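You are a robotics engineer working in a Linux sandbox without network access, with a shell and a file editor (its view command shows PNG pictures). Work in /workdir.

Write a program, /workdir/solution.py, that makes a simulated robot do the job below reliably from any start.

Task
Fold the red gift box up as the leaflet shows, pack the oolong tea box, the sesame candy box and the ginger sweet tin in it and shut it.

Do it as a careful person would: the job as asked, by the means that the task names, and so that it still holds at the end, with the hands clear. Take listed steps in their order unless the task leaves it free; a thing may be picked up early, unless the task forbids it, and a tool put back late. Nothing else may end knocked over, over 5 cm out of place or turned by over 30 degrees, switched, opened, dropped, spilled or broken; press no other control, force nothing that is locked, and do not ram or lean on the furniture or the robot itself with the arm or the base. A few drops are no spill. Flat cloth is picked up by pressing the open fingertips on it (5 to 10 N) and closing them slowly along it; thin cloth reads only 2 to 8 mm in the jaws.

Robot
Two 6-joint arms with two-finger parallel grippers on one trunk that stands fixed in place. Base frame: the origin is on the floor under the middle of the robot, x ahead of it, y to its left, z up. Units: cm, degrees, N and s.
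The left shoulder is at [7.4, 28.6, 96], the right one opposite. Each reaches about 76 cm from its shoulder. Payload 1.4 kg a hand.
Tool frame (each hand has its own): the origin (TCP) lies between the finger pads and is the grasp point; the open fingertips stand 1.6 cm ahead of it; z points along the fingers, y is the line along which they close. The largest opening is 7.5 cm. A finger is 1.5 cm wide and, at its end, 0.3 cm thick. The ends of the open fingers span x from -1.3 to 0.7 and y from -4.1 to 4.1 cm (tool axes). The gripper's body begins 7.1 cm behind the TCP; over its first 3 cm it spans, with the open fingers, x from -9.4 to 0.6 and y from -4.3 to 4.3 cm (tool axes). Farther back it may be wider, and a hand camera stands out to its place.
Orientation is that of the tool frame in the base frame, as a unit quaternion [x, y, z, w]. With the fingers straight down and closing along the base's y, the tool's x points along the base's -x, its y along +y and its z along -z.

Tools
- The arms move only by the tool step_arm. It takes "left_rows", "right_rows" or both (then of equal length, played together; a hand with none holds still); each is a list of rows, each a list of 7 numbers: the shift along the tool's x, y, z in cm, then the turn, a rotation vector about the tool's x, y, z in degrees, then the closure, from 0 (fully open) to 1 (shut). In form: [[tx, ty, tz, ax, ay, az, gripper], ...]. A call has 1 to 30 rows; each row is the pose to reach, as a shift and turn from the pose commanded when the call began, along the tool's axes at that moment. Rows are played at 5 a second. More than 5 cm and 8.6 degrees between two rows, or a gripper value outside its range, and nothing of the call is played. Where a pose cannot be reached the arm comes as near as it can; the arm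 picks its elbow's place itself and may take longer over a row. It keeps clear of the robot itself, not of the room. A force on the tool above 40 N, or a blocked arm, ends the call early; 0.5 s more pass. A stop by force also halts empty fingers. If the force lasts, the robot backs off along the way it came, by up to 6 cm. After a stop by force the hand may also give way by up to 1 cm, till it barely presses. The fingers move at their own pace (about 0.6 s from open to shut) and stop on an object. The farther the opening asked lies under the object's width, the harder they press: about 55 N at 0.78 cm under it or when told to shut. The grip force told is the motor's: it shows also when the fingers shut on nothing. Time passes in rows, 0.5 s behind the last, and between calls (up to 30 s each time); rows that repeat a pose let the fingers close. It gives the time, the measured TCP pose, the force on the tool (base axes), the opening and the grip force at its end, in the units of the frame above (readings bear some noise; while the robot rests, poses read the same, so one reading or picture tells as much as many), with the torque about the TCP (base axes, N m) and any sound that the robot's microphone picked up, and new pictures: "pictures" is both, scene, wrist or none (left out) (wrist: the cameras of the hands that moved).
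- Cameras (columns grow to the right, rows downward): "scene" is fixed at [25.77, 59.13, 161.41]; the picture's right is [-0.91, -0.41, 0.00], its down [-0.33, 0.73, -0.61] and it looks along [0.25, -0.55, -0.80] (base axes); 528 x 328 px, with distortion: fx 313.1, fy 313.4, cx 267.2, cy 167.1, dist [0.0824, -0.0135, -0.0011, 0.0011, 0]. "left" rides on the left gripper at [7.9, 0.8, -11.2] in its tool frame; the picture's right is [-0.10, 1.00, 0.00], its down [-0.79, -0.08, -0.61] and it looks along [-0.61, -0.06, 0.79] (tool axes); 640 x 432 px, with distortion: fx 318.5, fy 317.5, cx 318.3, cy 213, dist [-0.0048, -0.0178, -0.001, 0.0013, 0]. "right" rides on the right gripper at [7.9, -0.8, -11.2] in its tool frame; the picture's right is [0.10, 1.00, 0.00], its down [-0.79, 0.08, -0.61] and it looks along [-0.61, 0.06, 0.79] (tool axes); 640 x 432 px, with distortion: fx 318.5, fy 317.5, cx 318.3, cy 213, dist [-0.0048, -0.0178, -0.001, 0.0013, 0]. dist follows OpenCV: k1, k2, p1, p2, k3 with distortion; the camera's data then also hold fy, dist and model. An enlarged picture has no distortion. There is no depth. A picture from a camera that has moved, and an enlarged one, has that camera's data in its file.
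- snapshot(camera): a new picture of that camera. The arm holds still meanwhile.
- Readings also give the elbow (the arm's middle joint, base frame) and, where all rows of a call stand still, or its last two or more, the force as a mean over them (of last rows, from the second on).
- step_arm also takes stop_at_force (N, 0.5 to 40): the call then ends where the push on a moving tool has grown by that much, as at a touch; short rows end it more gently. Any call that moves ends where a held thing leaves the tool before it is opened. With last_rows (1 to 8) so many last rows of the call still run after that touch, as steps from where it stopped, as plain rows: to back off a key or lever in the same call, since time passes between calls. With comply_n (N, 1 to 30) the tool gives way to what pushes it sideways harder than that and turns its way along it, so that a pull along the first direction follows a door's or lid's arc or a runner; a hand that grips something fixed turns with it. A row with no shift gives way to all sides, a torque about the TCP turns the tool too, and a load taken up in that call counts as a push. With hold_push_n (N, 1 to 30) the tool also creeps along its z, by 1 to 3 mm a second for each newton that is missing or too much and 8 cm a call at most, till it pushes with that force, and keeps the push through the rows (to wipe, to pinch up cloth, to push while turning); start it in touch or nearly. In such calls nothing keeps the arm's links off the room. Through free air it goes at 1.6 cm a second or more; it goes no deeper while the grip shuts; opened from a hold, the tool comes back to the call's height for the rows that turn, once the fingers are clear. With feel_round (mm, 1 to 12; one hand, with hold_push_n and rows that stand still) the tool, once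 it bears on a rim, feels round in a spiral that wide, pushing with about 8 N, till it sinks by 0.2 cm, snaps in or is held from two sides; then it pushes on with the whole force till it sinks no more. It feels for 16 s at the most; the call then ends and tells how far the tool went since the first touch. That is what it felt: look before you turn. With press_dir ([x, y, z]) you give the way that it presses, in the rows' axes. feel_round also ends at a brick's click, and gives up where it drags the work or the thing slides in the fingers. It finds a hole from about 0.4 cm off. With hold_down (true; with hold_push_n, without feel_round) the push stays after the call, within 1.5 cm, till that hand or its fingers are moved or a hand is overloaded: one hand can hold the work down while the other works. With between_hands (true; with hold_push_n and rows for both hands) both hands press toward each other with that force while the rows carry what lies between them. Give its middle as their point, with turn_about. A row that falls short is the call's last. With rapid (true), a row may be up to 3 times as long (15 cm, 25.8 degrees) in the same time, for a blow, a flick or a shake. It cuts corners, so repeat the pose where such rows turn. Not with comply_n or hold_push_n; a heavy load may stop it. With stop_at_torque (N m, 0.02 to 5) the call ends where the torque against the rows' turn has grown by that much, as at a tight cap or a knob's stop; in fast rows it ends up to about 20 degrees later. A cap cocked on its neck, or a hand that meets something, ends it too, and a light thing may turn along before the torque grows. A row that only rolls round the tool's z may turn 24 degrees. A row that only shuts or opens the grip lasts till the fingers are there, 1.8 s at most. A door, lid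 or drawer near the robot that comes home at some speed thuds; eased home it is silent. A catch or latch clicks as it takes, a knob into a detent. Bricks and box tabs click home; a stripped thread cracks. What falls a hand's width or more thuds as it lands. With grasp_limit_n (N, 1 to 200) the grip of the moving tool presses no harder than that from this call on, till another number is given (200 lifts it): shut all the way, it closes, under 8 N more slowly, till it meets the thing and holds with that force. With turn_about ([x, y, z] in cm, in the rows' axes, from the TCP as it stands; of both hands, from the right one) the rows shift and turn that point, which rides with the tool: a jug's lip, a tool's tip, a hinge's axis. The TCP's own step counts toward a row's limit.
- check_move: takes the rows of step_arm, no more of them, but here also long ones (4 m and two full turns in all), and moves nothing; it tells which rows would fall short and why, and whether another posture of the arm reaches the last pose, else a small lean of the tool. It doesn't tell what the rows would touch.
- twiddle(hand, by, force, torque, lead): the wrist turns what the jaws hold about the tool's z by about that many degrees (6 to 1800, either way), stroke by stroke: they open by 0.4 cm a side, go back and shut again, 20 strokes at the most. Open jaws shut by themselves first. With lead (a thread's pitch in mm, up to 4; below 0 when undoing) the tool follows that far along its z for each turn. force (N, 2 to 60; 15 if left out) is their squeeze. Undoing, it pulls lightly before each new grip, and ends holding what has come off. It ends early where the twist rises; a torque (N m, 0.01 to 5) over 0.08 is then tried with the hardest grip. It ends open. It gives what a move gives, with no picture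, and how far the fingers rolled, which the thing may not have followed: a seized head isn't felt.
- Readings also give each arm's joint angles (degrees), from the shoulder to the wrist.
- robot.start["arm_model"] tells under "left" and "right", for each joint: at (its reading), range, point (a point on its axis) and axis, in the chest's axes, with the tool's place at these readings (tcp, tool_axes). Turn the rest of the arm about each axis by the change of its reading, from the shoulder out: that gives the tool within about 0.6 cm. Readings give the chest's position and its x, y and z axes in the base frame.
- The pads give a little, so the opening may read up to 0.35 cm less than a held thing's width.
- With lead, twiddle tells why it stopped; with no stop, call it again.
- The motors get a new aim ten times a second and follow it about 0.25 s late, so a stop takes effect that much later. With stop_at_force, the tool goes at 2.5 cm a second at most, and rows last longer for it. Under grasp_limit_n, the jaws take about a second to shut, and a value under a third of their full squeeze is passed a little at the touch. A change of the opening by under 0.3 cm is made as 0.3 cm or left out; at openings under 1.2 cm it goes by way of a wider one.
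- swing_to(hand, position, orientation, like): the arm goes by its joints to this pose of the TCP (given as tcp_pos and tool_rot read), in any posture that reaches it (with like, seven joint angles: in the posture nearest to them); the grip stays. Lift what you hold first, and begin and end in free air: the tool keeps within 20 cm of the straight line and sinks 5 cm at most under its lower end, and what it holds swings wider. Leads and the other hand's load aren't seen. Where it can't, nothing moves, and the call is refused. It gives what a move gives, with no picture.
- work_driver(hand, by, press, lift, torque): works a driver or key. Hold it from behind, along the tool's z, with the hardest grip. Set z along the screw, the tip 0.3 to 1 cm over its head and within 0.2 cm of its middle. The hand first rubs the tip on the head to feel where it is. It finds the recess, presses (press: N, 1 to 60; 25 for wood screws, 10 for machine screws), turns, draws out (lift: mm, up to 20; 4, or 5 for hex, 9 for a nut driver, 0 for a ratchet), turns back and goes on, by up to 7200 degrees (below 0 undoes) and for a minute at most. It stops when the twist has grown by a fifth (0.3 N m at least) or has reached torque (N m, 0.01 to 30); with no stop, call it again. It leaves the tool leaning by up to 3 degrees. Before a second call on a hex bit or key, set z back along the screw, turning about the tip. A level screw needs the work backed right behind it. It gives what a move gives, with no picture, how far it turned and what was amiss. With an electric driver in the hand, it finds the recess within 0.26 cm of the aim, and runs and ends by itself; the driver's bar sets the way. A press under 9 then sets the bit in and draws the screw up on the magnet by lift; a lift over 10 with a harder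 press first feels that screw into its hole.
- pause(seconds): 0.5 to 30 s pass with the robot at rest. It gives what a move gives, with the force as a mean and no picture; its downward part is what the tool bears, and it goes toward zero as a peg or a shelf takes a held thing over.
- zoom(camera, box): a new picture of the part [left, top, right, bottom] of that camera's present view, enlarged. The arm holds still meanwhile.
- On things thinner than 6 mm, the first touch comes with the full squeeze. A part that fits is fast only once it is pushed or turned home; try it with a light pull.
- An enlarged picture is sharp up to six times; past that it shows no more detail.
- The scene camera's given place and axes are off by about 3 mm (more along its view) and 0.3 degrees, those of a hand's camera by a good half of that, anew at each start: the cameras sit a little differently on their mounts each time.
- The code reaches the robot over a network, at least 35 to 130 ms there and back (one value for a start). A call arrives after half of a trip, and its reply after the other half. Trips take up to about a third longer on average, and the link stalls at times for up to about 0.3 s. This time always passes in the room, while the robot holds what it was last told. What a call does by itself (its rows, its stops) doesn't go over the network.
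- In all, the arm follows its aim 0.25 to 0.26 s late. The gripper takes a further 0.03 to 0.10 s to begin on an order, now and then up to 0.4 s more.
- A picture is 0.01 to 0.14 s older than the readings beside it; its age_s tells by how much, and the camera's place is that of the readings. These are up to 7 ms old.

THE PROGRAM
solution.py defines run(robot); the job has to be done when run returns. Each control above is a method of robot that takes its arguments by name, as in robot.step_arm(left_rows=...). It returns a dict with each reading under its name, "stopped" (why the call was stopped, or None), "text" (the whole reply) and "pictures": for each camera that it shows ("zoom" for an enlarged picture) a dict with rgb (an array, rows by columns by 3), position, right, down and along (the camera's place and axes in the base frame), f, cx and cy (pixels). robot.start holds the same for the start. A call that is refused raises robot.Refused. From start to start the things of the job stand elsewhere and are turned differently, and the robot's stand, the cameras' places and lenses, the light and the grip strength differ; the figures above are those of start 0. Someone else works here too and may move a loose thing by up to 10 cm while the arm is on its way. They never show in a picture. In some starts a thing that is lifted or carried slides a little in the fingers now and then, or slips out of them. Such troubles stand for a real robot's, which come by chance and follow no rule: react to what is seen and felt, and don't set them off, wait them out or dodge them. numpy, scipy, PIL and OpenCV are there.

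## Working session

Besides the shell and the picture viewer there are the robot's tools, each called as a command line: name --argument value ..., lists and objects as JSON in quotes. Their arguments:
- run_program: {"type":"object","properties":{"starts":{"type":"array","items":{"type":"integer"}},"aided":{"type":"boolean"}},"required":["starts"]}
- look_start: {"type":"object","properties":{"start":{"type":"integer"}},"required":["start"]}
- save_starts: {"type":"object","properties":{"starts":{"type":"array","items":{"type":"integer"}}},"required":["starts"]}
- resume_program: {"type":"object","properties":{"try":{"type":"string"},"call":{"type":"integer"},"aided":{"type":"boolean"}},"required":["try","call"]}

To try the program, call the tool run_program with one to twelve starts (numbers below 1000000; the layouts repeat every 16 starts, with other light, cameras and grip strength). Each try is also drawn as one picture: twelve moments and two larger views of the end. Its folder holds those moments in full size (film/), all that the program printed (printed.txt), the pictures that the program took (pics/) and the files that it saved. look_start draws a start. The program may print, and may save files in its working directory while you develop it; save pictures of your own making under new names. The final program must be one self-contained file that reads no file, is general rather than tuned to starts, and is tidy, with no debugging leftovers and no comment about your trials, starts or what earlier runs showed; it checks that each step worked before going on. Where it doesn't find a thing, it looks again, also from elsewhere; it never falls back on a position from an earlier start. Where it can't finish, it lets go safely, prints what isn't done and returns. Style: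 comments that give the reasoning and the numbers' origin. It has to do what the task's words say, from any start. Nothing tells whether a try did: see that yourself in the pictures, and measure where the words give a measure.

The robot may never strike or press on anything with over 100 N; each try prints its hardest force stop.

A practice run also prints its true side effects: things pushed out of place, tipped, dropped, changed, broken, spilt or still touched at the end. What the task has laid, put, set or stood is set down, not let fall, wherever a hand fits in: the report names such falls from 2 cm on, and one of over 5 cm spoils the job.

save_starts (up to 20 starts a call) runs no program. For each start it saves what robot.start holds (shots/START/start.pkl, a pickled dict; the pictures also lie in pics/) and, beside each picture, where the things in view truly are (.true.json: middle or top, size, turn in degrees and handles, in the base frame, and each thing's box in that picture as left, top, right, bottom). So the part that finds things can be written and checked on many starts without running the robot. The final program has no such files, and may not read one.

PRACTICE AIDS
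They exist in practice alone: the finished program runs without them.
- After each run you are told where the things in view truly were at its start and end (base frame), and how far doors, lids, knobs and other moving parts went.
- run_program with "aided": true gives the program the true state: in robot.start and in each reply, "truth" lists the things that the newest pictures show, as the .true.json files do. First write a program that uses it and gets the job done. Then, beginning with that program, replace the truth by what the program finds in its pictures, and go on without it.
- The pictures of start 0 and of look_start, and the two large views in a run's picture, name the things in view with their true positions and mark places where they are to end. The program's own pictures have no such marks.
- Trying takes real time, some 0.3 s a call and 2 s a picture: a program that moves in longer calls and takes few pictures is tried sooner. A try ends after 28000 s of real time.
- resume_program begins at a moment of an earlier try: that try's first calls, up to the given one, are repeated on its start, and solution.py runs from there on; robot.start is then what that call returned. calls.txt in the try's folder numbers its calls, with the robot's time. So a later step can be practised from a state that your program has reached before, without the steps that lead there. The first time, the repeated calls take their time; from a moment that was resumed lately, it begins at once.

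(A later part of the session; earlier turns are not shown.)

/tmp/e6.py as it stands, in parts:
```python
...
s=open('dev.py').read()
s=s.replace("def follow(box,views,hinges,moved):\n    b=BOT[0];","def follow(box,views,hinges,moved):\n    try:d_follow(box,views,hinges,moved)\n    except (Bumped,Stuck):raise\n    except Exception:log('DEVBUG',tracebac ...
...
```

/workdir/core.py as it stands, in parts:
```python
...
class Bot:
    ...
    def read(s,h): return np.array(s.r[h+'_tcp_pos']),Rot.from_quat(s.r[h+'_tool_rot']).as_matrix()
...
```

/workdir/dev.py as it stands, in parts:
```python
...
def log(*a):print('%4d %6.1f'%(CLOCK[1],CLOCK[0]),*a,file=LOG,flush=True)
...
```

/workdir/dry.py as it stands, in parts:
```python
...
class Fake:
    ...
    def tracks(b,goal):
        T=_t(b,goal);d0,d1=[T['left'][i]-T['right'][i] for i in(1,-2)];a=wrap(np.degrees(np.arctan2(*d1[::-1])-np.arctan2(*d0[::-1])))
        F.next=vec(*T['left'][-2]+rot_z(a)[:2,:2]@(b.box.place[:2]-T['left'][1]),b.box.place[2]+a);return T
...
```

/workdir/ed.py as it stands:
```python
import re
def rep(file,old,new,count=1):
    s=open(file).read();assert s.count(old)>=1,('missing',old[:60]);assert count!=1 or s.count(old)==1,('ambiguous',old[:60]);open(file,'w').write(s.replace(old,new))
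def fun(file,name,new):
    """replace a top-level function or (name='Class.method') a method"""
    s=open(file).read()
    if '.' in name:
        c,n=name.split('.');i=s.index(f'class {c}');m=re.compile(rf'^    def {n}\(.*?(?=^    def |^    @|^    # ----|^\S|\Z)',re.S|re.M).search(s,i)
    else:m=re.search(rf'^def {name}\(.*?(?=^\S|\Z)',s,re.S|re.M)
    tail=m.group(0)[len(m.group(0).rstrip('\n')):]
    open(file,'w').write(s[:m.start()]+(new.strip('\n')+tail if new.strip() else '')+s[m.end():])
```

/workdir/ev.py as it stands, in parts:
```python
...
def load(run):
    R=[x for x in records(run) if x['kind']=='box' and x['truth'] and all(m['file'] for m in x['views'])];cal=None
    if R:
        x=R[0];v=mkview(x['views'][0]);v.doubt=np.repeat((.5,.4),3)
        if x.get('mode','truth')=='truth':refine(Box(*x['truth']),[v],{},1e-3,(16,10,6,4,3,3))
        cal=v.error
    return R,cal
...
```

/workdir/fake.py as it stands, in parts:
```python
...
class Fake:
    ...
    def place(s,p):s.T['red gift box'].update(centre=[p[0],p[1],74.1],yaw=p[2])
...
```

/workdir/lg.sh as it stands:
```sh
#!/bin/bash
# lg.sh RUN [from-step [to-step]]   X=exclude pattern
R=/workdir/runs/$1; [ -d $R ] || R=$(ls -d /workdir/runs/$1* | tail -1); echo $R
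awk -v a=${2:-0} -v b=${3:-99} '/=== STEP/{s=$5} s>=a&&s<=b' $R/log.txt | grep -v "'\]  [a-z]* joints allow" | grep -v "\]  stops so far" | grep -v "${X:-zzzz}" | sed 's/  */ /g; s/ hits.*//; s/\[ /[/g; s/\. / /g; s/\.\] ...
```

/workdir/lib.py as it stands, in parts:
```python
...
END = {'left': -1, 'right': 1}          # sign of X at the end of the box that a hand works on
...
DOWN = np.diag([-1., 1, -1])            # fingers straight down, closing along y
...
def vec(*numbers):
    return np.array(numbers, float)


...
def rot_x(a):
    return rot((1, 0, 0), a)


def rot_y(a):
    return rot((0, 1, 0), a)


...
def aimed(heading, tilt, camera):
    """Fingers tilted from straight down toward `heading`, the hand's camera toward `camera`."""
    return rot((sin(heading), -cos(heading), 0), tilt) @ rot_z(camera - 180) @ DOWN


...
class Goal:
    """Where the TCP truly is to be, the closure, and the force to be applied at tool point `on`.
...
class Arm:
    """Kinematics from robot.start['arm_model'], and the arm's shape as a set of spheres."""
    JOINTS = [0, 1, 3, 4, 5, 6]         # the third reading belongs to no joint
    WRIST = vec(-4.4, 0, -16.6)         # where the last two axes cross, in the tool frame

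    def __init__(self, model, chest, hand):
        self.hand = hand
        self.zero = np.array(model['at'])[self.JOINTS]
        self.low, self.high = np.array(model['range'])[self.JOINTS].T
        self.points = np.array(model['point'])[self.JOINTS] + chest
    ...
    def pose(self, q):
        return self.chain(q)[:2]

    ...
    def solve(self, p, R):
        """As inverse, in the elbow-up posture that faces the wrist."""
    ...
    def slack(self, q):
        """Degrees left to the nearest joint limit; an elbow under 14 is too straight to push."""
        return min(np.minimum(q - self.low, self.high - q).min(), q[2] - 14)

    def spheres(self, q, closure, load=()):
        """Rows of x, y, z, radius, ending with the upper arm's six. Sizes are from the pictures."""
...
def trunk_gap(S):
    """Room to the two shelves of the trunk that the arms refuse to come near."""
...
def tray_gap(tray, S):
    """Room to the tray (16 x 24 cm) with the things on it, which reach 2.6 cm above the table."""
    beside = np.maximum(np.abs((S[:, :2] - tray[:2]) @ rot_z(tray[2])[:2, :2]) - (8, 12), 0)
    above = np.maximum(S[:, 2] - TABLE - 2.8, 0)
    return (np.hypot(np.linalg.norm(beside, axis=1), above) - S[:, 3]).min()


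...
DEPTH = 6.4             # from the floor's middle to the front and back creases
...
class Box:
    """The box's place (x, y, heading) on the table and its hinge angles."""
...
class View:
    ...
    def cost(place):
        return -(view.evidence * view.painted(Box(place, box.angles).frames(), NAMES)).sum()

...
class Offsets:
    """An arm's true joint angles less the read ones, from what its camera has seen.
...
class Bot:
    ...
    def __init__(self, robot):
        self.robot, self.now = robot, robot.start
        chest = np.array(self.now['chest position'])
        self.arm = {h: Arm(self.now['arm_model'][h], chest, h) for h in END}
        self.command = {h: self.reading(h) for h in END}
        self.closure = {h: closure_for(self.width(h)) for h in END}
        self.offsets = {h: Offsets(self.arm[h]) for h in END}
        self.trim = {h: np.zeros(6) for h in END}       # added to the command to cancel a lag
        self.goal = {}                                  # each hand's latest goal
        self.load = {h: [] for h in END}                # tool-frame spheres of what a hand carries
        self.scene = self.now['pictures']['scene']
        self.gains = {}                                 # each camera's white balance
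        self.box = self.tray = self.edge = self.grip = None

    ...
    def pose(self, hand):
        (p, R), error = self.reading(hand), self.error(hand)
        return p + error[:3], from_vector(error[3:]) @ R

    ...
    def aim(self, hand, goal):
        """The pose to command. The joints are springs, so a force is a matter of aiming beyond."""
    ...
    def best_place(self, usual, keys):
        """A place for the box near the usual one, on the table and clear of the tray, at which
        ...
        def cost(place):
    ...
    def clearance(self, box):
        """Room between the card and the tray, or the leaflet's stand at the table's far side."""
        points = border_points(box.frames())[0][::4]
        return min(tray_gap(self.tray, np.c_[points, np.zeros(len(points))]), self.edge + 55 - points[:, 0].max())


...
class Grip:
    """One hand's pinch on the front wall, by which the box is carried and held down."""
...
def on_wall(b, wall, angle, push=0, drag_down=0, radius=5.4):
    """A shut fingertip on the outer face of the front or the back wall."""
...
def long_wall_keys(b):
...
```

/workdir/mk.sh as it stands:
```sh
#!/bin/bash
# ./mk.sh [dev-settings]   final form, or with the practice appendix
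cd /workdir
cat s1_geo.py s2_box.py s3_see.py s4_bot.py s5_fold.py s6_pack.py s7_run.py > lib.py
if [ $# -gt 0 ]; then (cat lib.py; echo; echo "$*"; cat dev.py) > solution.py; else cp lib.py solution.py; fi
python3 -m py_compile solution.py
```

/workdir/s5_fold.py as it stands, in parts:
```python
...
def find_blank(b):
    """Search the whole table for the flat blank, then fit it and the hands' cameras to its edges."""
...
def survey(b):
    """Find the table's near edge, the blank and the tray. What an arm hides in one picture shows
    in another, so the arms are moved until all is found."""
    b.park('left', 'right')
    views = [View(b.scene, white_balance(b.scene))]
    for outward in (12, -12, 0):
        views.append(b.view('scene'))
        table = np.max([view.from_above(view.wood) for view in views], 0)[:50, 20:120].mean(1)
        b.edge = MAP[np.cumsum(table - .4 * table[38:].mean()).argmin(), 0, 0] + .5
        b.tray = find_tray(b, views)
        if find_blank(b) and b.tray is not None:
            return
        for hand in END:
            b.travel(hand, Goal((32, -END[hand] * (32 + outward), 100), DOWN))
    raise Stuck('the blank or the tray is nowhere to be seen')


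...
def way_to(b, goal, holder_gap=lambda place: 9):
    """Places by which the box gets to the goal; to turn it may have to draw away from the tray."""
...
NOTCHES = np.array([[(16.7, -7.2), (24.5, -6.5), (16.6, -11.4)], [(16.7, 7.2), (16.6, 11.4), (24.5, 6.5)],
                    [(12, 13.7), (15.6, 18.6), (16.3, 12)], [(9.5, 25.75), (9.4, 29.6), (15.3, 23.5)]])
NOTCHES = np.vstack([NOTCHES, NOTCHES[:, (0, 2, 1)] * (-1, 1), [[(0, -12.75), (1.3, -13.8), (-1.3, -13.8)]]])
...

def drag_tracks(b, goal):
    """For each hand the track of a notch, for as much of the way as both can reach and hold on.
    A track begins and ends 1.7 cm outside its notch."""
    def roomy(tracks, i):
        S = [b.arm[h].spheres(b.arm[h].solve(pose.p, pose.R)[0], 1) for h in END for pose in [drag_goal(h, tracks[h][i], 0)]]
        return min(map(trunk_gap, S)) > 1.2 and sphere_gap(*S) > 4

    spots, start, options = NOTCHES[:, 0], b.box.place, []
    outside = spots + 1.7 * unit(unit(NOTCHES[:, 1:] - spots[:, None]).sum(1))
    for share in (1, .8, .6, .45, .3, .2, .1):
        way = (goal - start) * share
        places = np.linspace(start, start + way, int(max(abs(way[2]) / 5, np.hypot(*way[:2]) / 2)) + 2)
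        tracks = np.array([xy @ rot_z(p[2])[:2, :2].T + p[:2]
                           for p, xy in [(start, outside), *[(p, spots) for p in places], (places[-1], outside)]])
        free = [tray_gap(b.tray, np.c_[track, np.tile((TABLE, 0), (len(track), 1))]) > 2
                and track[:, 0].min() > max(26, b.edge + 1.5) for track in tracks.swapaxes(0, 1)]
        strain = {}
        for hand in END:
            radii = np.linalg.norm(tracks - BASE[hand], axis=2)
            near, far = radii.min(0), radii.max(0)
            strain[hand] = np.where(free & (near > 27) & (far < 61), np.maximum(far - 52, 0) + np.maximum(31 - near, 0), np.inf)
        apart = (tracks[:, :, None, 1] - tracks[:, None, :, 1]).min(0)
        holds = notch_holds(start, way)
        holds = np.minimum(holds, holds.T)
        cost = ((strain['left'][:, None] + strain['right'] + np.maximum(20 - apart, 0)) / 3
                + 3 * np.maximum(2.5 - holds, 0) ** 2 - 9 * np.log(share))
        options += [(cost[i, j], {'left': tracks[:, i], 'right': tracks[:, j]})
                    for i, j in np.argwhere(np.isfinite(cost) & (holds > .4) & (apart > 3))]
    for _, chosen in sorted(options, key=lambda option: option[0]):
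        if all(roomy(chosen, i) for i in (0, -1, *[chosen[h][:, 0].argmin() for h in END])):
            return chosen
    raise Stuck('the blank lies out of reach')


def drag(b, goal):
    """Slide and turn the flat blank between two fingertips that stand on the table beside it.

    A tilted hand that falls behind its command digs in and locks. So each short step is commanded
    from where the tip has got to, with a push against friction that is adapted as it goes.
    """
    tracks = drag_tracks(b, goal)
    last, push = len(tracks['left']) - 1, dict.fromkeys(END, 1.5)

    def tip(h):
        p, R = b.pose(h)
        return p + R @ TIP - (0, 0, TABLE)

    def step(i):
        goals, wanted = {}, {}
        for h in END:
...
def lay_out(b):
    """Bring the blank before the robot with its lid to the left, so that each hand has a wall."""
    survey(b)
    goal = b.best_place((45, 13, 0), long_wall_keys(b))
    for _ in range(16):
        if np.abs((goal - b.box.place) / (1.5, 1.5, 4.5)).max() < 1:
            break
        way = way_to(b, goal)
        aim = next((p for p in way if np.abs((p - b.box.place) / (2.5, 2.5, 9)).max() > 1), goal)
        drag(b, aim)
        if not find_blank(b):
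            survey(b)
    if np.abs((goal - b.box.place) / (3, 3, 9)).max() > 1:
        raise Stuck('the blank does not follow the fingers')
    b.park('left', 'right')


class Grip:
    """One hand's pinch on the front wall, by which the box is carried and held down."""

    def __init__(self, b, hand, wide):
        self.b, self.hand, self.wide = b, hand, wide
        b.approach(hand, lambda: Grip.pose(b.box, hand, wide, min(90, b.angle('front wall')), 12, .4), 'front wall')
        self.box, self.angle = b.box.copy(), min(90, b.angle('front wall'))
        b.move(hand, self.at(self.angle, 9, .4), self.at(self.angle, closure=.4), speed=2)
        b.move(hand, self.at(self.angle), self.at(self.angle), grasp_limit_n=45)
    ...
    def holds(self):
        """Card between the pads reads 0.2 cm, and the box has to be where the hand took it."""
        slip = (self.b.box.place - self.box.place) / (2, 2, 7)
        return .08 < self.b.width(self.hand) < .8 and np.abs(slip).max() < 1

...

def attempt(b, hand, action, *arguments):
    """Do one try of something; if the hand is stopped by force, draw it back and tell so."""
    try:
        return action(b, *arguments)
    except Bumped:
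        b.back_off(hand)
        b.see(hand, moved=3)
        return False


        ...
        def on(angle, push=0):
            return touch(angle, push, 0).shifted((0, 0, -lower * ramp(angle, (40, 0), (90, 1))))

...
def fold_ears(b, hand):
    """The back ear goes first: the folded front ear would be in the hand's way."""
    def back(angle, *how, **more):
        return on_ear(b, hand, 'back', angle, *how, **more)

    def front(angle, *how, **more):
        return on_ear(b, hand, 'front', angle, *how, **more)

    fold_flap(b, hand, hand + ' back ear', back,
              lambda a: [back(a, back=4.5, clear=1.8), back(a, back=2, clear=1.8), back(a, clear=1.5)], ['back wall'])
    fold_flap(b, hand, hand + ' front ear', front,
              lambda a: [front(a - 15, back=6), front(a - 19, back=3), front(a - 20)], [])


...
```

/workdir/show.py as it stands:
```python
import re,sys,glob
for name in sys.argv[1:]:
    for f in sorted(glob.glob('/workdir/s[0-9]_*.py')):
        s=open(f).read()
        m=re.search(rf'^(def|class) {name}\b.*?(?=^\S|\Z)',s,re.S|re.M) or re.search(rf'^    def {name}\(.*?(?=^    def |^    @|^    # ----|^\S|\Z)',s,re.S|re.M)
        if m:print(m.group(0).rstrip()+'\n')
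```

```bash
cd /workdir; sed -i "s/, \['back wall'\])$/,\n              {'back wall': 4})/; s/front(a - 20)\], \[\])/front(a - 20)], {})/" s5_fold.py; ./mk.sh >/dev/null; cat > t11.py <<'E'
from lib import *
import lib,pickle,inspect
np.set_printoptions(precision=1,suppress=True)
st,M,box,g,goal,tr,ck=pickle.load(open('runs/085_start75/step0.pkl','rb'))
class B:pass
b=B();b.arm={h:Arm(M['arm_model'][h],np.array(M['chest position']),h) for h in END};b.tray=vec(56,-29,84);b.edge=27.5
src=inspect.getsource(drag_tracks).replace("options += [(cost[i, j], {'left': tracks[:, i], 'right': tracks[:, j]})","options += [(cost[i, j], {'left': tracks[:, i], 'right': tracks[:, j],'i':(share,spots[i],spots[j],round(holds[i,j],1))})").replace("            return chosen","            print(round(_,1),chosen['i'])\n        else:print('  tight',round(_,1),chosen['i'])").replace("key=lambda option: option[0]):","key=lambda option: option[0])[:12]:").replace("raise Stuck","print")
exec(src,lib.__dict__)
for p in ((44.4,5.1,-53.5),(46.8,8.9,-32.5),(48.5,11.2,-21.7)):
    b.box=Box(p);print(p);lib.drag_tracks(b,vec(45,13,0))
E
python3 t11.py; for d in runs/085_start*; do echo -n "${d: -2}: "; grep -E "^ *[0-9]+ +[0-9.]+ blank" $d/log.txt | sed 's/.*True \[//; s/\].*//' | awk '{printf "(%.0f,%.0f,%.0f) ",$1,$2,$3}'; echo; done | cut -c1-220
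```

```text
(44.4, 5.1, -53.5)
6.7 (0.6, array([-12. ,  13.7]), array([16.7, -7.2]), np.float64(2.7))
7.4 (0.6, array([-9.5, 25.8]), array([16.7, -7.2]), np.float64(2.2))
8.3 (0.45, array([-12. ,  13.7]), array([16.7, -7.2]), np.float64(2.7))
9.0 (0.45, array([-9.5, 25.8]), array([16.7, -7.2]), np.float64(2.2))
9.4 (0.45, array([-16.7,   7.2]), array([16.7, -7.2]), np.float64(7.0))
10.5 (0.45, array([-16.7,   7.2]), array([  0. , -12.8]), np.float64(1.6))
10.9 (0.3, array([-12. ,  13.7]), array([16.7, -7.2]), np.float64(2.7))
11.3 (0.3, array([-16.7,   7.2]), array([16.7, -7.2]), np.float64(7.0))
11.6 (0.3, array([-9.5, 25.8]), array([16.7, -7.2]), np.float64(2.2))
13.4 (0.3, array([-16.7,   7.2]), array([  0. , -12.8]), np.float64(1.6))
13.9 (0.8, array([-12. ,  13.7]), array([  0. , -12.8]), np.float64(0.6))
14.5 (0.2, array([-16.7,   7.2]), array([16.7, -7.2]), np.float64(7.0))
the blank lies out of reach
(46.8, 8.9, -32.5)
10.2 (0.45, array([-12. ,  13.7]), array([16.7, -7.2]), np.float64(2.7))
10.4 (0.45, array([-9.5, 25.8]), array([16.7, -7.2]), np.float64(2.2))
13.3 (0.3, array([-12. ,  13.7]), array([16.7, -7.2]), np.float64(2.7))
13.5 (0.3, array([-9.5, 25.8]), array([16.7, -7.2]), np.float64(2.2))
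14.1 (0.8, array([-12. ,  13.7]), array([  0. , -12.8]), np.float64(0.6))
14.2 (0.3, array([-16.7,   7.2]), array([  0. , -12.8]), np.float64(1.6))
14.5 (0.3, array([-16.7,   7.2]), array([16.7, -7.2]), np.float64(7.0))
16.0 (0.6, array([-12. ,  13.7]), array([  0. , -12.8]), np.float64(0.6))
16.6 (0.2, array([-12. ,  13.7]), array([16.7, -7.2]), np.float64(2.7))
16.8 (0.2, array([-9.5, 25.8]), array([16.7, -7.2]), np.float64(2.2))
17.5 (0.2, array([-16.7,   7.2]), array([16.7, -7.2]), np.float64(7.0))
17.6 (0.2, array([-16.7,   7.2]), array([  0. , -12.8]), np.float64(1.6))
the blank lies out of reach
(48.5, 11.2, -21.7)
14.2 (0.8, array([-12. ,  13.7]), array([  0. , -12.8]), np.float64(0.6))
16.2 (0.6, array([-12. ,  13.7]), array([  0. , -12.8]), np.float64(0.6))
17.8 (0.2, array([-16.7,   7.2]), array([  0. , -12.8]), np.float64(1.6))
18.3 (0.45, array([-12. ,  13.7]), array([  0. , -12.8]), np.float64(0.6))
21.8 (0.3, array([-12. ,  13.7]), array([  0. , -12.8]), np.float64(0.6))
23.8 (0.1, array([-16.7,   7.2]), array([  0. , -12.8]), np.float64(1.6))
25.4 (0.2, array([-12. ,  13.7]), array([  0. , -12.8]), np.float64(0.6))
31.7 (0.1, array([-12. ,  13.7]), array([  0. , -12.8]), np.float64(0.6))
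the blank lies out of reach
64: (48,7,-6) (45,12,-0) 
65: (34,17,-102) (32,18,-92) (31,17,-80) (33,18,-31) (35,18,-25) (40,18,-6) (41,19,-4) (42,18,-2) 
66: (37,13,-45) (40,13,-30) (42,13,-24) (42,13,-20) (43,13,-4) (44,13,-1) 
67: (50,14,11) (45,15,6) (39,17,-2) 
68: (36,14,-87) (40,13,-44) (42,12,-31) (42,13,-27) (42,12,-26) (43,12,-23) (41,13,-10) (43,13,-6) (45,13,-2) 
69: (41,12,-77) (43,12,-40) (44,12,-33) (45,12,-28) (44,12,-2) 
70: (37,30,-52) (39,24,-33) (39,22,-26) (39,19,-13) (43,16,-5) (44,16,-2) 
71: (43,9,-133) (42,11,-101) (44,12,-51) (45,13,-32) (45,13,-31) (44,13,-28) (43,14,-5) (44,16,-2) 
72: (34,22,-66) (36,18,-42) (38,17,-26) (41,18,-8) (43,17,-4) 
73: (43,26,-74) (41,21,-40) (42,19,-30) (41,18,-11) (43,18,-8) (44,17,-6) 
74: (39,20,-57) (39,16,-35) (39,15,-28) (39,15,-27) (39,15,-27) (39,14,-22) (41,14,-10) (44,13,-3) 
75: (44,5,-54) (46,8,-44) (47,9,-32) (47,10,-28) (48,10,-25) (48,11,-22) (49,12,-20) (49,12,-19) (49,12,-19) (49,12,-18) (49,12,-18) (49,12,-17) (49,12,-17) (49,12,-17) (49,12,-16) (49,12,-16) (49,12,-15) 
```

```bash
cd /workdir; cat > /tmp/e5.py <<'E'
from ed import *
rep('s5_fold.py','''def drag_tracks(b, goal):
    """For each hand the track of a notch, for as much of the way as both can reach and hold on.
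    A track begins and ends 1.7 cm outside its notch."""
''','''def apart_by(place, other):
    """How far the blank's rim has to go from one place to the other."""
    return np.linalg.norm((place - other) * (1, 1, .3))


def part_ways(b, goal):
    """Moves that bring the blank nearer to the goal and keep it off the tray, and the share of the
    way that each makes good. Turn and shift need not keep step: the hands' reach may not let them."""
    start = b.box.place
    enough = min(2.5, b.clearance(b.box), b.clearance(Box(goal))) - .5
    ways = [(goal - start) * share for share in (1, .8, .6, .45, .3, .2, .1)]
    ways += [(goal - start) * (shift, shift, turn) + (aside, 0, 0) for shift in (1, .5, 0)
             for turn in (1, .7, .4, 0) for aside in (0, 3, -3)]
    for way in ways:
        share = 1 - apart_by(start + way, goal) / apart_by(start, goal)
        if share > .09 and (share < .11 or min(b.clearance(Box(start + k * way)) for k in (.5, 1)) > enough):
            yield way, share


def drag_tracks(b, goal, slips):
    """For each hand the track of a notch, for as much of the way as both can reach and hold on.
    A track begins and ends 1.7 cm outside its notch. `slips` counts failures of each two notches."""
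''')
rep('s5_fold.py',"""    for share in (1, .8, .6, .45, .3, .2, .1):
        way = (goal - start) * share
        places =""","""    for way, share in part_ways(b, goal):
        places =""")
rep('s5_fold.py',"""                + 3 * np.maximum(2.5 - holds, 0) ** 2 - 9 * np.log(share))
        options += [(cost[i, j], {'left': tracks[:, i], 'right': tracks[:, j]})
""","""                + 4 * np.maximum(2.5 - holds, 0) ** 2 - 9 * np.log(share) + 5 * slips)
        options += [(cost[i, j], {'left': tracks[:, i], 'right': tracks[:, j]}, (i, j), places[-1])
""")
rep('s5_fold.py',"""    for _, chosen in sorted(options, key=lambda option: option[0]):""","""    for _, chosen, notches, end in sorted(options, key=lambda option: option[0]):""")
rep('s5_fold.py',"""            return chosen
""","""            return chosen, notches, end
""")
rep('s5_fold.py',"def drag(b, goal):","def drag(b, tracks):")
rep('s5_fold.py',"""    tracks = drag_tracks(b, goal)
""","")
rep('s5_fold.py',"""    for _ in range(16):
        if np.abs((goal""","""    slips = np.zeros((len(NOTCHES), len(NOTCHES)))
    for _ in range(22):
        if np.abs((goal""")
rep('s5_fold.py',"""        drag(b, aim)
        if not find_blank(b):
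            survey(b)
""","""        start, (tracks, notches, end) = b.box.place, drag_tracks(b, aim, slips)
        drag(b, tracks)
        if not find_blank(b):
            survey(b)
        slips[notches] += apart_by(b.box.place, end) > .65 * apart_by(start, end)
""")
E
python3 /tmp/e5.py; ./mk.sh >/dev/null; cat > t11.py <<'E'
from lib import *
import pickle,glob,time
import multiprocessing as mp
np.set_printoptions(precision=1,suppress=True)
class B(Bot):
    def __init__(s):pass
def f(d):
    st,M,box,g,goal,tr,ck=pickle.load(open(d+'/step0.pkl','rb'))
    L=[l for l in open(d+'/log.txt') if ' blank True' in l or 'place lay_out' in l]
    n=lambda s:vec(*map(float,s.split()))
    P=re.findall(r'\[([^\]]*)\]',L[0]);b=B();b.arm={h:Arm(M['arm_model'][h],np.array(M['chest position']),h) for h in END}
    b.tray=n(P[-1]);b.edge=float(L[0].split()[-1]);b.box=Box(n(P[0]));goal=n(re.findall(r'\[([^\]]*)\]',[l for l in L if 'place' in l][0])[0]);txt=f'{d[-2:]} {b.box.place.round()} ';slips=np.zeros((9,9));t=time.process_time()
    for k in range(22):
        if np.abs((goal - b.box.place) / (1.5, 1.5, 4.5)).max() < 1:break
        way = way_to(b, goal);aim = next((p for p in way if np.abs((p - b.box.place) / (2.5, 2.5, 9)).max() > 1), goal)
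        try:tr,nn,end=drag_tracks(b,aim,slips)
        except Stuck:txt+='STUCK';break
        b.box=Box(b.box.place+.88*(end-b.box.place));txt+='%d%d(%.0f,%.0f,%.0f) '%(*nn,*b.box.place)
    return txt+' %.1fs'%((time.process_time()-t)/max(k,1))
print('\n'.join(mp.Pool(2).map(f,sorted(glob.glob('runs/085_start*')+glob.glob('runs/084_start6[03]')+glob.glob('runs/078_start29')+glob.glob('runs/078_start30')))))
E
python3 t11.py
```

```text
60 [ 44.  18. -87.] 60(42,14,-33) 70(41,13,-13) 78(44,13,-2)  0.1s
63 [49. 10.  4.] 34(45,14,4)  0.1s
64 [48.  7. -6.] 34(45,12,-1)  0.1s
65 [  34.   17. -102.] 62(34,18,-93) 62(35,18,-84) 60(39,18,-40) 70(38,19,-15) 78(43,19,-2)  0.1s
66 [ 37.  13. -45.] 70(41,13,-17) 78(46,13,-7) 34(45,13,-1)  0.1s
67 [50. 14. 11.] 34(44,15,6) 28(39,17,-2)  0.1s
68 [ 36.  14. -87.] 60(41,13,-33) 70(41,13,-13) 78(45,13,-5) 38(45,13,-1)  0.1s
69 [ 41.  12. -77.] 60(43,12,-30) 70(41,12,-11) 78(45,13,-4)  0.1s
70 [ 37.  30. -52.] 60(40,24,-33) 68(45,20,-22) 68(48,19,-14) 38(44,17,-2)  0.1s
71 [  43.    9. -133.] 41(43,11,-98) 60(41,13,-38) 70(41,13,-14) 18(45,16,-6) 38(45,16,-1)  0.1s
72 [ 34.  22. -66.] 70(40,18,-25) 68(46,17,-10) 38(44,17,-1)  0.1s
73 [ 43.  26. -74.] 60(42,18,-30) 68(46,18,-21) 38(43,18,-5) 78(45,17,-3)  0.1s
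74 [ 39.  20. -57.] 70(42,14,-22) 68(44,14,-14) 38(45,13,-2)  0.1s
75 [ 44.   5. -54.] 70(42,12,-21) 68(47,13,-8) 28(45,13,-3)  0.1s
```

```bash
cd /workdir; X=" go " N=70 W=200 ./lg.sh 085_start67 2 3 | grep -v "learn"
```

```text
/workdir/runs/085_start67
113  === STEP 2 back_wall real 223
116  see hold_floor:1494 [38.9 17.5 -0.9] err [0 -0 -0.1]
119  see hold_floor:1497 [39 17.6 -0.8] err [-0 -0 0] front=70(71)
131  see lift_lid:1531 [39 17.7 -0.9] err [-0 0.1 -0 ] back=1(-0) lid=9(9) tuckflap=1(1)
154  see turn_page:1572 [38.5 18.9 1.1] err [-0 0 -0.1] back=48(47) lid=12(12) tuckflap=4(4)
170  see prebend_back:1593 [38.5 18.9 0.9] err [-0 0.1 -0.2] back=65(66) lid=-4(-5)
176  see set_backstop:1598 [38.4 19.2 0.1] err [-0 0.1 -0 ]
192  see push_back_wall:1609 [38.3 19 2.2] err [-0.1 0.1 0.1] back=135(135) lid=-3(-4)
196  see overfold_back:1621 [38.3 19 2.2] err [-0.1 0.2 0 ] back=140(141) lid=-0(-4) Lbackear=-16(-10) Rbackear=-16(-10)
200  see overfold_back:1621 [38.3 19 2.2] err [-0.1 0.2 0 ] back=141(144) lid=1(-4) Lbackear=-17(-16) Rbackear=-17(-16)
204  see overfold_back:1621 [38.3 19 2.2] err [-0.1 0.2 0 ] back=143(145) lid=2(-4) Lbackear=-19(-21) Rbackear=-19(-21)
209  see overfold_back:1621 [38.3 19 2.2] err [-0.1 0.2 0.1] back=144(147) lid=1(-4) Lbackear=-22(-26) Rbackear=-21(-26)
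213  see overfold_back:1621 [38.3 19 2.2] err [-0.1 0.2 0.1] back=145(148) lid=2(-4) Lbackear=-25(-29) Rbackear=-25(-29)
214  ! overfold_back:1618 ['l'] left hand out of reach, approached as far as the arm can: row 1 (row 1: the arm would meet the robot's body; short by 0.5 cm and 1.0 degrees)
217  see overfold_back:1621 [38.3 19 2.3] err [-0.1 0.2 0.1] back=148(150) lid=0(-4) Lbackear=-26(-34) Rbackear=-25(-34)
218  ! overfold_back:1627 ['l'] left hand out of reach, approached as far as the arm can: row 1 (row 1: the arm would meet the robot's body; short by 0.9 cm and 2.0 degrees)
220  ! bend_lid_back:1636 ['l'] left hand out of reach, approached as far as the arm can: row 1 (row 1: the arm would meet the robot's body; short by 0.8 cm and 2.0 degrees)
228  ! fold_back:1664 ['l'] left hand out of reach, approached as far as the arm can: row 1 (row 1: the arm would meet the robot's body; short by 0.5 cm and 2.0 degrees)
231  see fold_back:1665 [34.3 17.6 8.3] err [-0.1 -0 0.1] front=73(73) back=88(88) lid=-14(-16) Lbackear=-23(-27) Rbackear=-26(-27)
234  see fold_back:1665 [34.3 17.6 8.2] err [-0 0 0] front=73(73) back=88(88) lid=-15(-16) Lbackear=-28(-27) Rbackear=-26(-27)
238  === STEP 3 end_ears right real 561
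238  place end_ears:2037 [41 26 -88]
242  see __init__:1293 [34.3 17.7 8.2] err [-0.1 0 -0 ] front=72(73)
243  ! __init__:1295 ['l'] left hand out of reach, approached as far as the arm can: row 3 (row 3: the arm would meet the robot's body; short by 0.9 cm and 0.0 degrees)
244  ! __init__:1296 ['l'] left hand out of reach, approached as far as the arm can: row 1 (row 1: the arm would meet the robot's body; short by 2.2 cm and 1.0 degrees)
245  ! carry:1329 ['l'] left hand out of reach, approached as far as the arm can: row 1 (row 1: the arm would meet the robot's body; short by 1.4 cm and 2.0 degrees)
246  ! carry:1329 ['l'] left hand out of reach, approached as far as the arm can: row 1 (row 1: the arm would meet the robot's body; short by 2.0 cm and 7.0 degrees)
247  ! press:1334 ['l'] left hand out of reach, approached as far as the arm can: row 1 (row 1: the arm would meet the robot's body; short by 0.9 cm and 3.0 degrees)
248  see hold:1369 [20.4 -1.3 -91.9] err [-13.9 -19 -100.1] front=81(74)
249  see hold:1369 [21.3 -1.5 -89.3] err [-13 -19.2 -97.5] front=81(74)
250  ! release:1344 ['l'] left hand out of reach, approached as far as the arm can: row 1 (row 1: the arm would meet the robot's body; short by 0.9 cm and 4.0 degrees)
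251  ! release:1344 ['l'] left hand out of reach, approached as far as the arm can: row 1 (row 1: the arm would meet the robot's body; short by 0.9 cm and 4.0 degrees)
252  ! release:1346 ['l'] left hand out of reach, approached as far as the arm can: row 1 (row 1: the arm would meet the robot's body; short by 2.1 cm and 7.0 degrees)
253  ! release:1347 ['l'] left hand out of reach, approached as far as the arm can: row 1 (row 1: the arm would meet the robot's body; short by 1.9 cm and 7.0 degrees)
257  see hold:1373 [21.3 -1.5 -89.3] err [-13.1 -33 -60.5] front=88(78) back=88(75) Lbackear=-28(-22)
258  ! __init__:1293 ['l'] left hand out of reach, approached as far as the arm can: row 27 (row 27: the arm would meet the robot's body; short by 0.3 cm and 0.0 degrees)
261  see __init__:1293 [10.3 17.8 -99.6] err [-24.1 -13.6 -70.7] front=88(78) back=89(75) Lbackear=-28(-22)
264  see __init__:1293 [10.3 17.8 -99.6] err [-24.1 -13.6 -70.7] front=88(78) back=89(75) Lbackear=-28(-22)
267  ! __init__:1293 ['l'] left hand out of reach, approached as far as the arm can: row 23 (row 23: the arm would meet the robot's body; short by 2.2 cm and 3.0 degrees)
270  see __init__:1293 [10.3 17.9 -99.5] err [-24.1 -13.6 -70.7] front=88(78)
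271  ! __init__:1295 ['l'] left hand out of reach, approached as far as the arm can: row 1 (row 1: the arm would meet the robot's body; short by 2.0 cm and 3.0 degrees)
272  ! __init__:1296 ['l'] left hand out of reach, approached as far as the arm can: row 1 (row 1: the arm would meet the robot's body; short by 2.8 cm and 4.0 degrees)
273  ! release:1344 ['l'] left hand out of reach, approached as far as the arm can: row 3 (row 3: the arm would meet the robot's body; short by 1.1 cm and 2.0 degrees)
274  ! release:1344 ['l'] left hand out of reach, approached as far as the arm can: row 1 (row 1: the arm would meet the robot's body; short by 0.8 cm and 1.0 degrees)
275  ! release:1346 ['l'] left hand out of reach, approached as far as the arm can: row 1 (row 1: the arm would meet the robot's body; short by 2.6 cm and 3.0 degrees)
276  ! release:1347 ['l'] left hand out of reach, approached as far as the arm can: row 1 (row 1: the arm would meet the robot's body; short by 2.6 cm and 3.0 degrees)
277  ! release:1348 ['l'] left hand out of reach, approached as far as the arm can: row 2 (row 2: joint 4 at its end (1 is at the shoulder); short by 1.5 cm and 3.0 degrees)
281  see hold:1373 [10.3 17.9 -99.5] err [-24.1 -13.6 -70.7] front=88(78) back=89(75)
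282  ! __init__:1293 ['l'] left hand out of reach, approached as far as the arm can: row 24 (row 24: the arm would meet the robot's body; short by 0.6 cm and 4.0 degrees)
283  ! __init__:1293 ['l'] left hand out of reach, approached as far as the arm can: row 1 (row 1: the arm would meet the robot's body; short by 1.2 cm and 8.0 degrees)
285  see __init__:1293 [10.3 17.9 -99.5] err [-24.1 -13.6 -70.7] front=88(78) back=89(75)
286  ! __init__:1295 ['l'] left hand out of reach, approached as far as the arm can: row 1 (row 1: the arm would meet the robot's body; short by 1.6 cm and 8.0 degrees)
287  ! __init__:1296 ['l'] left hand out of reach, approached as far as the arm can: row 1 (row 1: the arm would meet the robot's body; short by 1.7 cm and 8.0 degrees)
288  ! release:1344 ['l'] left hand out of reach, approached as far as the arm can: row 4 (row 4: the arm would meet the robot's body; short by 1.1 cm and 5.0 degrees)
289  ! release:1344 ['l'] left hand out of reach, approached as far as the arm can: row 1 (row 1: the arm would meet the robot's body; short by 1.0 cm and 4.0 degrees)
290  ! release:1346 ['l'] left hand out of reach, approached as far as the arm can: row 1 (row 1: the arm would meet the robot's body; short by 1.7 cm and 7.0 degrees)
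291  ! release:1347 ['l'] left hand out of reach, approached as far as the arm can: row 1 (row 1: the arm would meet the robot's body; short by 1.7 cm and 7.0 degrees)
292  ! release:1348 ['l'] left hand out of reach, approached as far as the arm can: row 2 (row 2: joint 4 at its end (1 is at the shoulder); short by 1.4 cm and 7.0 degrees)
295  see hold:1373 [10.4 17.8 -99.7] err [-24.1 -13.6 -70.9] front=88(78) back=89(75) Lbackear=-28(-22)
296  ! __init__:1293 ['l'] left hand out of reach, approached as far as the arm can: row 25 (row 25: the arm would meet the robot's body; short by 1.1 cm and 7.0 degrees)
297  ! __init__:1293 ['l'] left hand out of reach, approached as far as the arm can: row 1 (row 1: the arm would meet the robot's body; short by 0.8 cm and 8.0 degrees)
299  see __init__:1293 [10.4 17.8 -99.7] err [-24.1 -13.6 -70.9] front=88(78) back=89(75) Lbackear=-28(-22)
```

```bash
cd /workdir; python3 - <<'E'
import re
s=open('s5_fold.py').read()
a=s.index('class Grip');b=s.index('def attempt')
print(s[a:b][:6500])
E
python3 show.py long_wall_keys end_ears overfold_back bend_lid_back fold_back; grep -E " blank |place " runs/085_start67/log.txt | head -3; sed -n '/^ 213 /,/^ 231 /p' runs/085_start67/log.txt | grep " go " | sed 's/  */ /g; s/ w [^ ]* g [0-9]*//g' | cut -c1-170
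```

```text
class Grip:
    """One hand's pinch on the front wall, by which the box is carried and held down."""

    def __init__(self, b, hand, wide):
        self.b, self.hand, self.wide = b, hand, wide
        b.approach(hand, lambda: Grip.pose(b.box, hand, wide, min(90, b.angle('front wall')), 12, .4), 'front wall')
        self.box, self.angle = b.box.copy(), min(90, b.angle('front wall'))
        b.move(hand, self.at(self.angle, 9, .4), self.at(self.angle, closure=.4), speed=2)
        b.move(hand, self.at(self.angle), self.at(self.angle), grasp_limit_n=45)

    @staticmethod
    def pose(box, hand, wide, angle=90, radius=4.8, closure=1, press=0, lift=0):
        """The hand leans toward its own end of the box; `wide` leaves the room over the box free."""
        s = END[hand]
        x, lean = (4.5, 47) if wide else (6.5, 34) if hand == 'left' else (5.5, 25)
        R = box.R @ rot_x(90 - angle) @ rot_y(s * lean) @ aimed(0, 0, 90 - 90 * s)
        place = vec(s * x, -DEPTH - radius * cos(angle), HALF_CARD + lift + radius * sin(angle))
        return Goal(box.origin + box.R @ place, R, closure, vec(0, 0, -press) if press else None)

    def at(self, *how, **more):
        return Grip.pose(self.box, self.hand, self.wide, *how, **more)

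    def holds(self):
        """Card between the pads reads 0.2 cm, and the box has to be where the hand took it."""
        slip = (self.b.box.place - self.box.place) / (2, 2, 7)
        return .08 < self.b.width(self.hand) < .8 and np.abs(slip).max() < 1

    def carry(self, goal):
        b, arm = self.b, self.b.arm[self.hand]

        def holder_gap(place):
            pose = Grip.pose(Box(place), self.hand, self.wide, self.angle)
            q, miss = arm.solve(pose.p, pose.R)
            return min(arm.slack(q) / 3 - 2 * miss, trunk_gap(arm.spheres(q, 1)) + 1.5)

        slip, goals = self.box.place - b.box.place, []
        for place in way_to(b, goal, holder_gap):
            start = self.box.place
            for self.box.place in np.linspace(start, place + slip, int(np.abs((place - start) / (2, 2, 5)).max()) + 2)[1:]:
                goals.append(self.at(self.angle, lift=.15))
        b.relax(self.hand)
        b.move(self.hand, *goals, speed=1.5, turn=4)
        b.box.place = np.array(goal, float)

    def press(self, angle, force=13):
        """Hold the box down, with the front wall at this angle."""
        self.b.move(self.hand, self.at(angle, press=force), speed=1)
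        self.angle = self.b.box.angles['front wall'] = angle

    def stand(self):
        """Bring the front wall exactly upright."""
        self.b.track(self.hand, self.at(max(self.angle, 86), press=5), self.at(90, press=5), speed=1)
        self.press(90, 14)

    def release(self):
        b, hand = self.b, self.hand
        b.track(hand, self.at(max(self.angle, 86), press=5), self.at(89, press=5), speed=1)
        b.relax(hand)
        b.move(hand, self.at(89))
        b.move(hand, self.at(89, closure=.4), self.at(89, closure=.4))
        b.move(hand, self.at(87, 12, .4), speed=2)


def let_go(b):
    if b.grip:
        grip, b.grip = b.grip, None
        grip.release()
        b.park(grip.hand)


def hold(b, hand, place=None, angle=90.5, wide=False):
    """Have the box held down by this hand, at the given place or where it is."""
    if b.grip and (b.grip.hand, b.grip.wide) != (hand, wide):
        let_go(b)
    for _ in range(4):
        b.grip = b.grip or Grip(b, hand, wide)
        if b.grip.holds():
            far = place is not None and np.abs((place - b.box.place) / (1, 1, 3)).max() > 1
            if far:
                b.grip.carry(place)
            b.grip.press(angle)
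            b.see(moved=3 if far else 1)
            if b.grip.holds():
                return
        let_go(b)
        b.see(hand, guess={'front wall': (88, 8)}, moved=5)
    raise Stuck('the front wall slips out of the fingers')


# -------------------------------------------------------------------- the front and back walls

LINE = -5       # X at which the hands lift these walls: holder and lifter in line, or the blank turns



def long_wall_keys(b):
    low = aimed(90, 30, 180)
    steep = aimed(90, 8, 180)
    return [('right', b.at((LINE, -18, 2), low, 0, finger(low, (0, 1, 0)))),
            ('right', b.at((LINE, -13, 1), steep, 0, finger(steep, (0, 1, 0)), (0, 12, 0))),
            ('right', on_wall(b, 'front wall', 8, radius=9)), ('right', on_wall(b, 'front wall', 148)),
            ('right', b.at((LINE, .2, .3), FLOOR_HOLDER, 1)), ('right', b.at((LINE, -7.5, 0), BACKSTOP, 1)),
            ('left', b.at((-3, 5.5, .3), aimed(277, 48, 180), 1)), ('left', on_page(b, 105, 24)),
            ('left', on_page(b, 58, 31)), ('left', on_wall(b, 'back wall', 36)),
            ('left', b.at((LINE, 37, 2), aimed(270, 10, 180), 0))]

def end_ears(b, hand):
    """While the first ears are folded the front wall leans outward, to give the hand room."""
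    usual, angle = (RIGHT_PLACE, 81) if hand == 'right' else (LEFT_PLACE, 90.5)
    place = b.best_place(usual, side_keys(b, hand))
    if b.grip:
        hold(b, b.grip.hand, place)
    hold(b, OTHER[hand], place, angle)
    fold_ears(b, hand)

def overfold_back(b, target):
    """Press the wall down to the target. Its ears bear on the side walls and have to be bent back,
    which takes 18 to 33 N; near 150 they give way all at once, and the push has to be eased."""
    wall, lid = 'back wall', b.angle('lid')
    b.relax('left')
    for push in range(18, 34, 3):
        b.move('left', on_wall(b, wall, 147, push), speed=1)
        b.wait(1)
        angle = max(b.angle(wall) + 3, 143)     # from 146 on the lid lies on the right hand
        b.see('left', guess={wall: (angle, 7), 'lid': (min(lid, 154 - angle), 6),
                             **dict.fromkeys(ears_of(wall), (-1.9 * (angle - 135), 4))}, moved=2)
        if not 115 < b.angle(wall) < target:
            break
    if b.angle(wall) > 115:
        push -= ramp(b.angle(wall), (147, 0), (151, 4))
        b.move('left', on_wall(b, wall, 147, push), speed=1)
        b.wait(25)
    return push

def bend_lid_back(b, push):
    """Lifting has left the lid bent forward, where its wings would bar the side walls' way. While
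    the wall is still held down, the right hand raises the lid to 120 and so bends it back. With
    no backstop, the wall has to be pressed so steeply that the box stays put by friction."""
    b.move('left', Goal(*b.pose('left'), 1, b.box.R @ (0, -.15 * push, -.85 * push)), speed=1)
    way = [b.at((LINE, y, z), BACKSTOP) for y, z in ((-9.5, 1.5), (-10.5, 5), (-8.5, 8.5), (-4.5, 11))]
    b.relax('right')
    b.track('right', *way, speed=1.5)
    b.wait(8)
    b.relax('right')
    b.move('right', way[-2], b.at((LINE, -16, 7), BACKSTOP), speed=2)

def fold_back(b, target):
    wall, start = 'back wall', b.angle('back wall')
    b.travel('left', behind_wall(b, start - 14, (-2, 6, 3)))
    set_backstop(b)
    b.look('left')
    b.move('left', on_wall(b, wall, start - 14), speed=2)
    for _ in range(3):
        if b.angle(wall) < 115:
            push_back_wall(b, b.angle(wall))
    push = overfold_back(b, target) if b.angle(wall) >= 115 else 0
    if b.angle(wall) >= 115:
        bend_lid_back(b, push)
        ease_off(b, 'left', wall)
        guess = {wall: (90, 12), 'lid': (-8, 8), **{name: (.7 * b.angle(name), 10) for name in ears_of(wall)}}
    else:
        b.relax('right')
        b.move('right', b.at((LINE, -8.5, .6), BACKSTOP), b.at((LINE, -16, 7), BACKSTOP))
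        guess = {wall: (65, 20), 'lid': (b.angle('lid'), 6)}
    b.relax('left')
    b.move('left', on_wall(b, wall, 70), behind_wall(b, 70, (0, 6, 5)), speed=2)
    b.see('left', 'right', guess={**guess, 'front wall': (b.angle('front wall'), 8)}, moved=3)

   7    5.5 blank True [49.6 14.1 10.6] [49.9 13.1 10. ] tray [ 49. -10. 100.] edge 21.5
   7    5.5 place lay_out:1274 [38. 17. -3.]
  23   26.2 blank True [44.9 15.1  6.4] [45.2 14.1  6. ] tray [ 49. -10. 100.] edge 21.5
 214 348.7 go overfold_back:1618 l tip [-5.1 2.5 2.4] goal [-5. 2.1 3.5] F [ 2.3 8.8 13.3]
 218 351.8 go overfold_back:1627 l tip [-5.1 2.5 2.4] goal [-5. 2.1 3.5] F [ 3.6 7.7 12.7]
 220 378.2 go bend_lid_back:1636 l tip [-5.2 2.4 2.1] goal [-5.2 2.4 2.1] F [3.8 5.1 9.1]
 221 380.0 go bend_lid_back:1639 r tip [-5.3 -9.4 1.2] goal [-5. -9.5 1.5] F [0.2 0.5 1.3]
 222 381.2 go bend_lid_back:1639 r tip [ -5.1 -10.6 4.6] goal [ -5. -10.5 5. ] F [-1.7 -0.2 -1.1]
 223 382.4 go bend_lid_back:1639 r tip [-5.2 -9. 8. ] goal [-5. -8.5 8.5] F [-0.4 -0.8 -2.2]
 224 383.9 go bend_lid_back:1639 r tip [-5.2 -4.9 11. ] goal [-5. -4.5 11. ] F [-2.8 -4.9 -0.4]
 226 394.5 go bend_lid_back:1642 r tip [ -4.9 -15.8 6.8] goal [ -5. -16. 7.] F [1.4 0.2 0.2]
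 227 397.1 go ease_off:1452 l tip [-9.8 7.6 3.5] goal [-5. 8.2 5.2] F [-1.3 -0.7 1.5]
 228 397.9 go fold_back:1664 l tip [-9.8 7.7 3.5] goal [-5. 14.7 10.1] F [-1.3 -1.7 -0.4]
```

```bash
cd /workdir; cat > t12.py <<'E'
from lib import *
import pickle,glob,time
import multiprocessing as mp
np.set_printoptions(precision=1,suppress=True)
class B(Bot):
    def __init__(s):pass
    def joints(s,h):return s.q[h]
def mkb(d):
    st,M,box,g,goal,tr,ck=pickle.load(open(d+'/step0.pkl','rb'))
    L=[l for l in open(d+'/log.txt') if ' blank True' in l or 'place lay_out' in l]
    n=lambda s:vec(*map(float,s.split()))
    P=re.findall(r'\[([^\]]*)\]',L[0]);b=B();b.arm={h:Arm(M['arm_model'][h],np.array(M['chest position']),h) for h in END}
    b.tray=n(P[-1]);b.edge=float(L[0].split()[-1]);b.box=Box(n(P[0]));b.offsets={h:Offsets(b.arm[h]) for h in END};b.trim={h:np.zeros(6) for h in END}
    b.q={h:b.arm[h].solve(vec(32,-END[h]*30,96),DOWN)[0] for h in END};return b
def gaps(b,h,g):
    p,R=b.aim(h,g);q,miss=b.arm[h].solve(p,R);S=b.arm[h].spheres(q,g.closure or 0);return vec(b.arm[h].slack(q)/5-2*miss,trunk_gap(S)+.5,tray_gap(b.tray,S)+.5)
def f(d):
    b=mkb(d);K=lambda:long_wall_keys(b);X=lambda:[('left',on_wall(b,'back wall',147,24)),('left',Grip.pose(b.box,'left',False,73))]
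    p0=b.best_place((45,13,0),K());p1=b.best_place((45,13,0),K()+X());t=d[-2:]
    for p in (p0,p1):
        b.box=Box(p);G=np.array([gaps(b,*k) for k in K()]);t+=f' {p} {G.min(0)} {G.argmin(0)} c{b.clearance(b.box):.1f} X{np.array([gaps(b,*k)[1] for k in X()])} |'
    return t
if __name__=='__main__':
    print('\n'.join(mp.Pool(2).map(f,sorted(glob.glob('runs/085_start*')+glob.glob('runs/084_start6[03]')))))
    b=mkb('runs/085_start67')
    for p in ((34.3,17.7,8),(38.3,19,2),(36,15,0)):
        b.box=Box(p)
        for x,lean in ((6.5,34),(4.5,47),(2,20),(0,15),(-3,15)):
            R=b.box.R@rot_x(17)@rot_y(-lean)@aimed(0,0,180);print(p,x,lean,gaps(b,'left',Goal(b.box.origin+b.box.R@vec(-x,-DEPTH-1.4,4.8),R,1))[:2],end='; ')
        print()
E
python3 t12.py
```

```text
60 [45. 13.  0.] [5.5 3.2 6.1] [9 4 2] c12.3 X[1.8 0.5] | [45. 13. 12.] [3.7 2.1 5.2] [7 9 2] c14.4 X[1.6 1.8] |
63 [44. 15.  0.] [5.6 2.3 2.2] [9 4 2] c8.0 X[1.8 0.4] | [47. 16.  0.] [4.4 5.1 1.7] [1 4 2] c5.0 X[2.8 1.6] |
64 [45. 13.  0.] [5.6 3.2 9.8] [9 4 2] c8.0 X[1.8 0.5] | [48. 13.  0.] [5.4 6.  8.5] [10  4  2] c5.0 X[3.4 2.5] |
65 [45. 18. -6.] [2.7 2.6 2.1] [10  4  2] c3.5 X[2.4 0.4] | [45. 18. -6.] [2.7 2.6 2.1] [10  4  2] c3.5 X[2.4 0.4] |
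66 [45. 13.  0.] [5.6 3.2 4. ] [9 4 2] c7.0 X[1.8 0.5] | [48. 13.  0.] [5.4 6.  3.3] [10  4  2] c4.0 X[3.4 2.5] |
67 [44. 18. -3.] [4.5 2.  1. ] [10  4  2] c5.0 X[1.9 0.4] | [47. 17. -6.] [1.4 4.5 0.7] [10  4  2] c3.0 X[3.6 1. ] |
68 [45. 13.  0.] [5.6 3.2 5.2] [9 4 2] c8.0 X[1.8 0.5] | [47. 13.  3.] [5.4 5.  4.2] [7 9 2] c5.9 X[2.4 2. ] |
69 [45. 13.  0.] [5.6 3.2 4.9] [9 4 2] c7.0 X[1.8 0.5] | [48. 13.  0.] [5.4 6.  4.7] [10  4  2] c4.0 X[3.4 2.5] |
70 [45. 16.  0.] [5.6 3.2 2.6] [9 4 2] c2.4 X[1.9 0.5] | [46. 16.  0.] [5.3 4.1 2.3] [10  4  2] c2.4 X[2.3 0.9] |
71 [48. 13.  0.] [5.4 6.  1.9] [10  4  2] c5.0 X[3.4 2.5] | [48. 13.  0.] [5.4 6.  1.9] [10  4  2] c5.0 X[3.4 2.5] |
72 [45. 16.  0.] [5.6 3.2 2. ] [9 4 2] c6.0 X[1.9 0.5] | [48. 13.  0.] [5.4 6.  1. ] [10  4  2] c3.0 X[3.4 2.5] |
73 [45. 14.  6.] [5.2 2.8 1. ] [7 9 2] c2.9 X[1.7 0.9] | [45. 14.  9.] [4.6 2.3 1.2] [7 9 2] c2.6 X[1.7 1.3] |
74 [45. 13.  0.] [5.6 3.2 3.9] [9 4 2] c2.0 X[1.8 0.5] | [45. 13. 12.] [3.7 2.1 2.9] [7 9 2] c1.5 X[1.6 1.8] |
75 [45. 13.  0.] [5.6 3.2 9.2] [9 4 2] c13.0 X[1.8 0.5] | [48. 13.  0.] [5.4 6.  8.8] [10  4  2] c10.0 X[3.4 2.5] |
(34.3, 17.7, 8) 6.5 34 [10.1  0.5]; (34.3, 17.7, 8) 4.5 47 [7.9 1. ]; (34.3, 17.7, 8) 2 20 [9.8 0.9]; (34.3, 17.7, 8) 0 15 [8.7 3.7]; (34.3, 17.7, 8) -3 15 [8.3 5.3]; 
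(38.3, 19, 2) 6.5 34 [9.7 0.5]; (38.3, 19, 2) 4.5 47 [8.1 1.6]; (38.3, 19, 2) 2 20 [10.7  3.5]; (38.3, 19, 2) 0 15 [9.2 5.2]; (38.3, 19, 2) -3 15 [8.7 7.1]; 
(36, 15, 0) 6.5 34 [10.2  0.5]; (36, 15, 0) 4.5 47 [8.2 1.6]; (36, 15, 0) 2 20 [10.   1.1]; (36, 15, 0) 0 15 [8.6 3.9]; (36, 15, 0) -3 15 [8.2 5.4]; 
```

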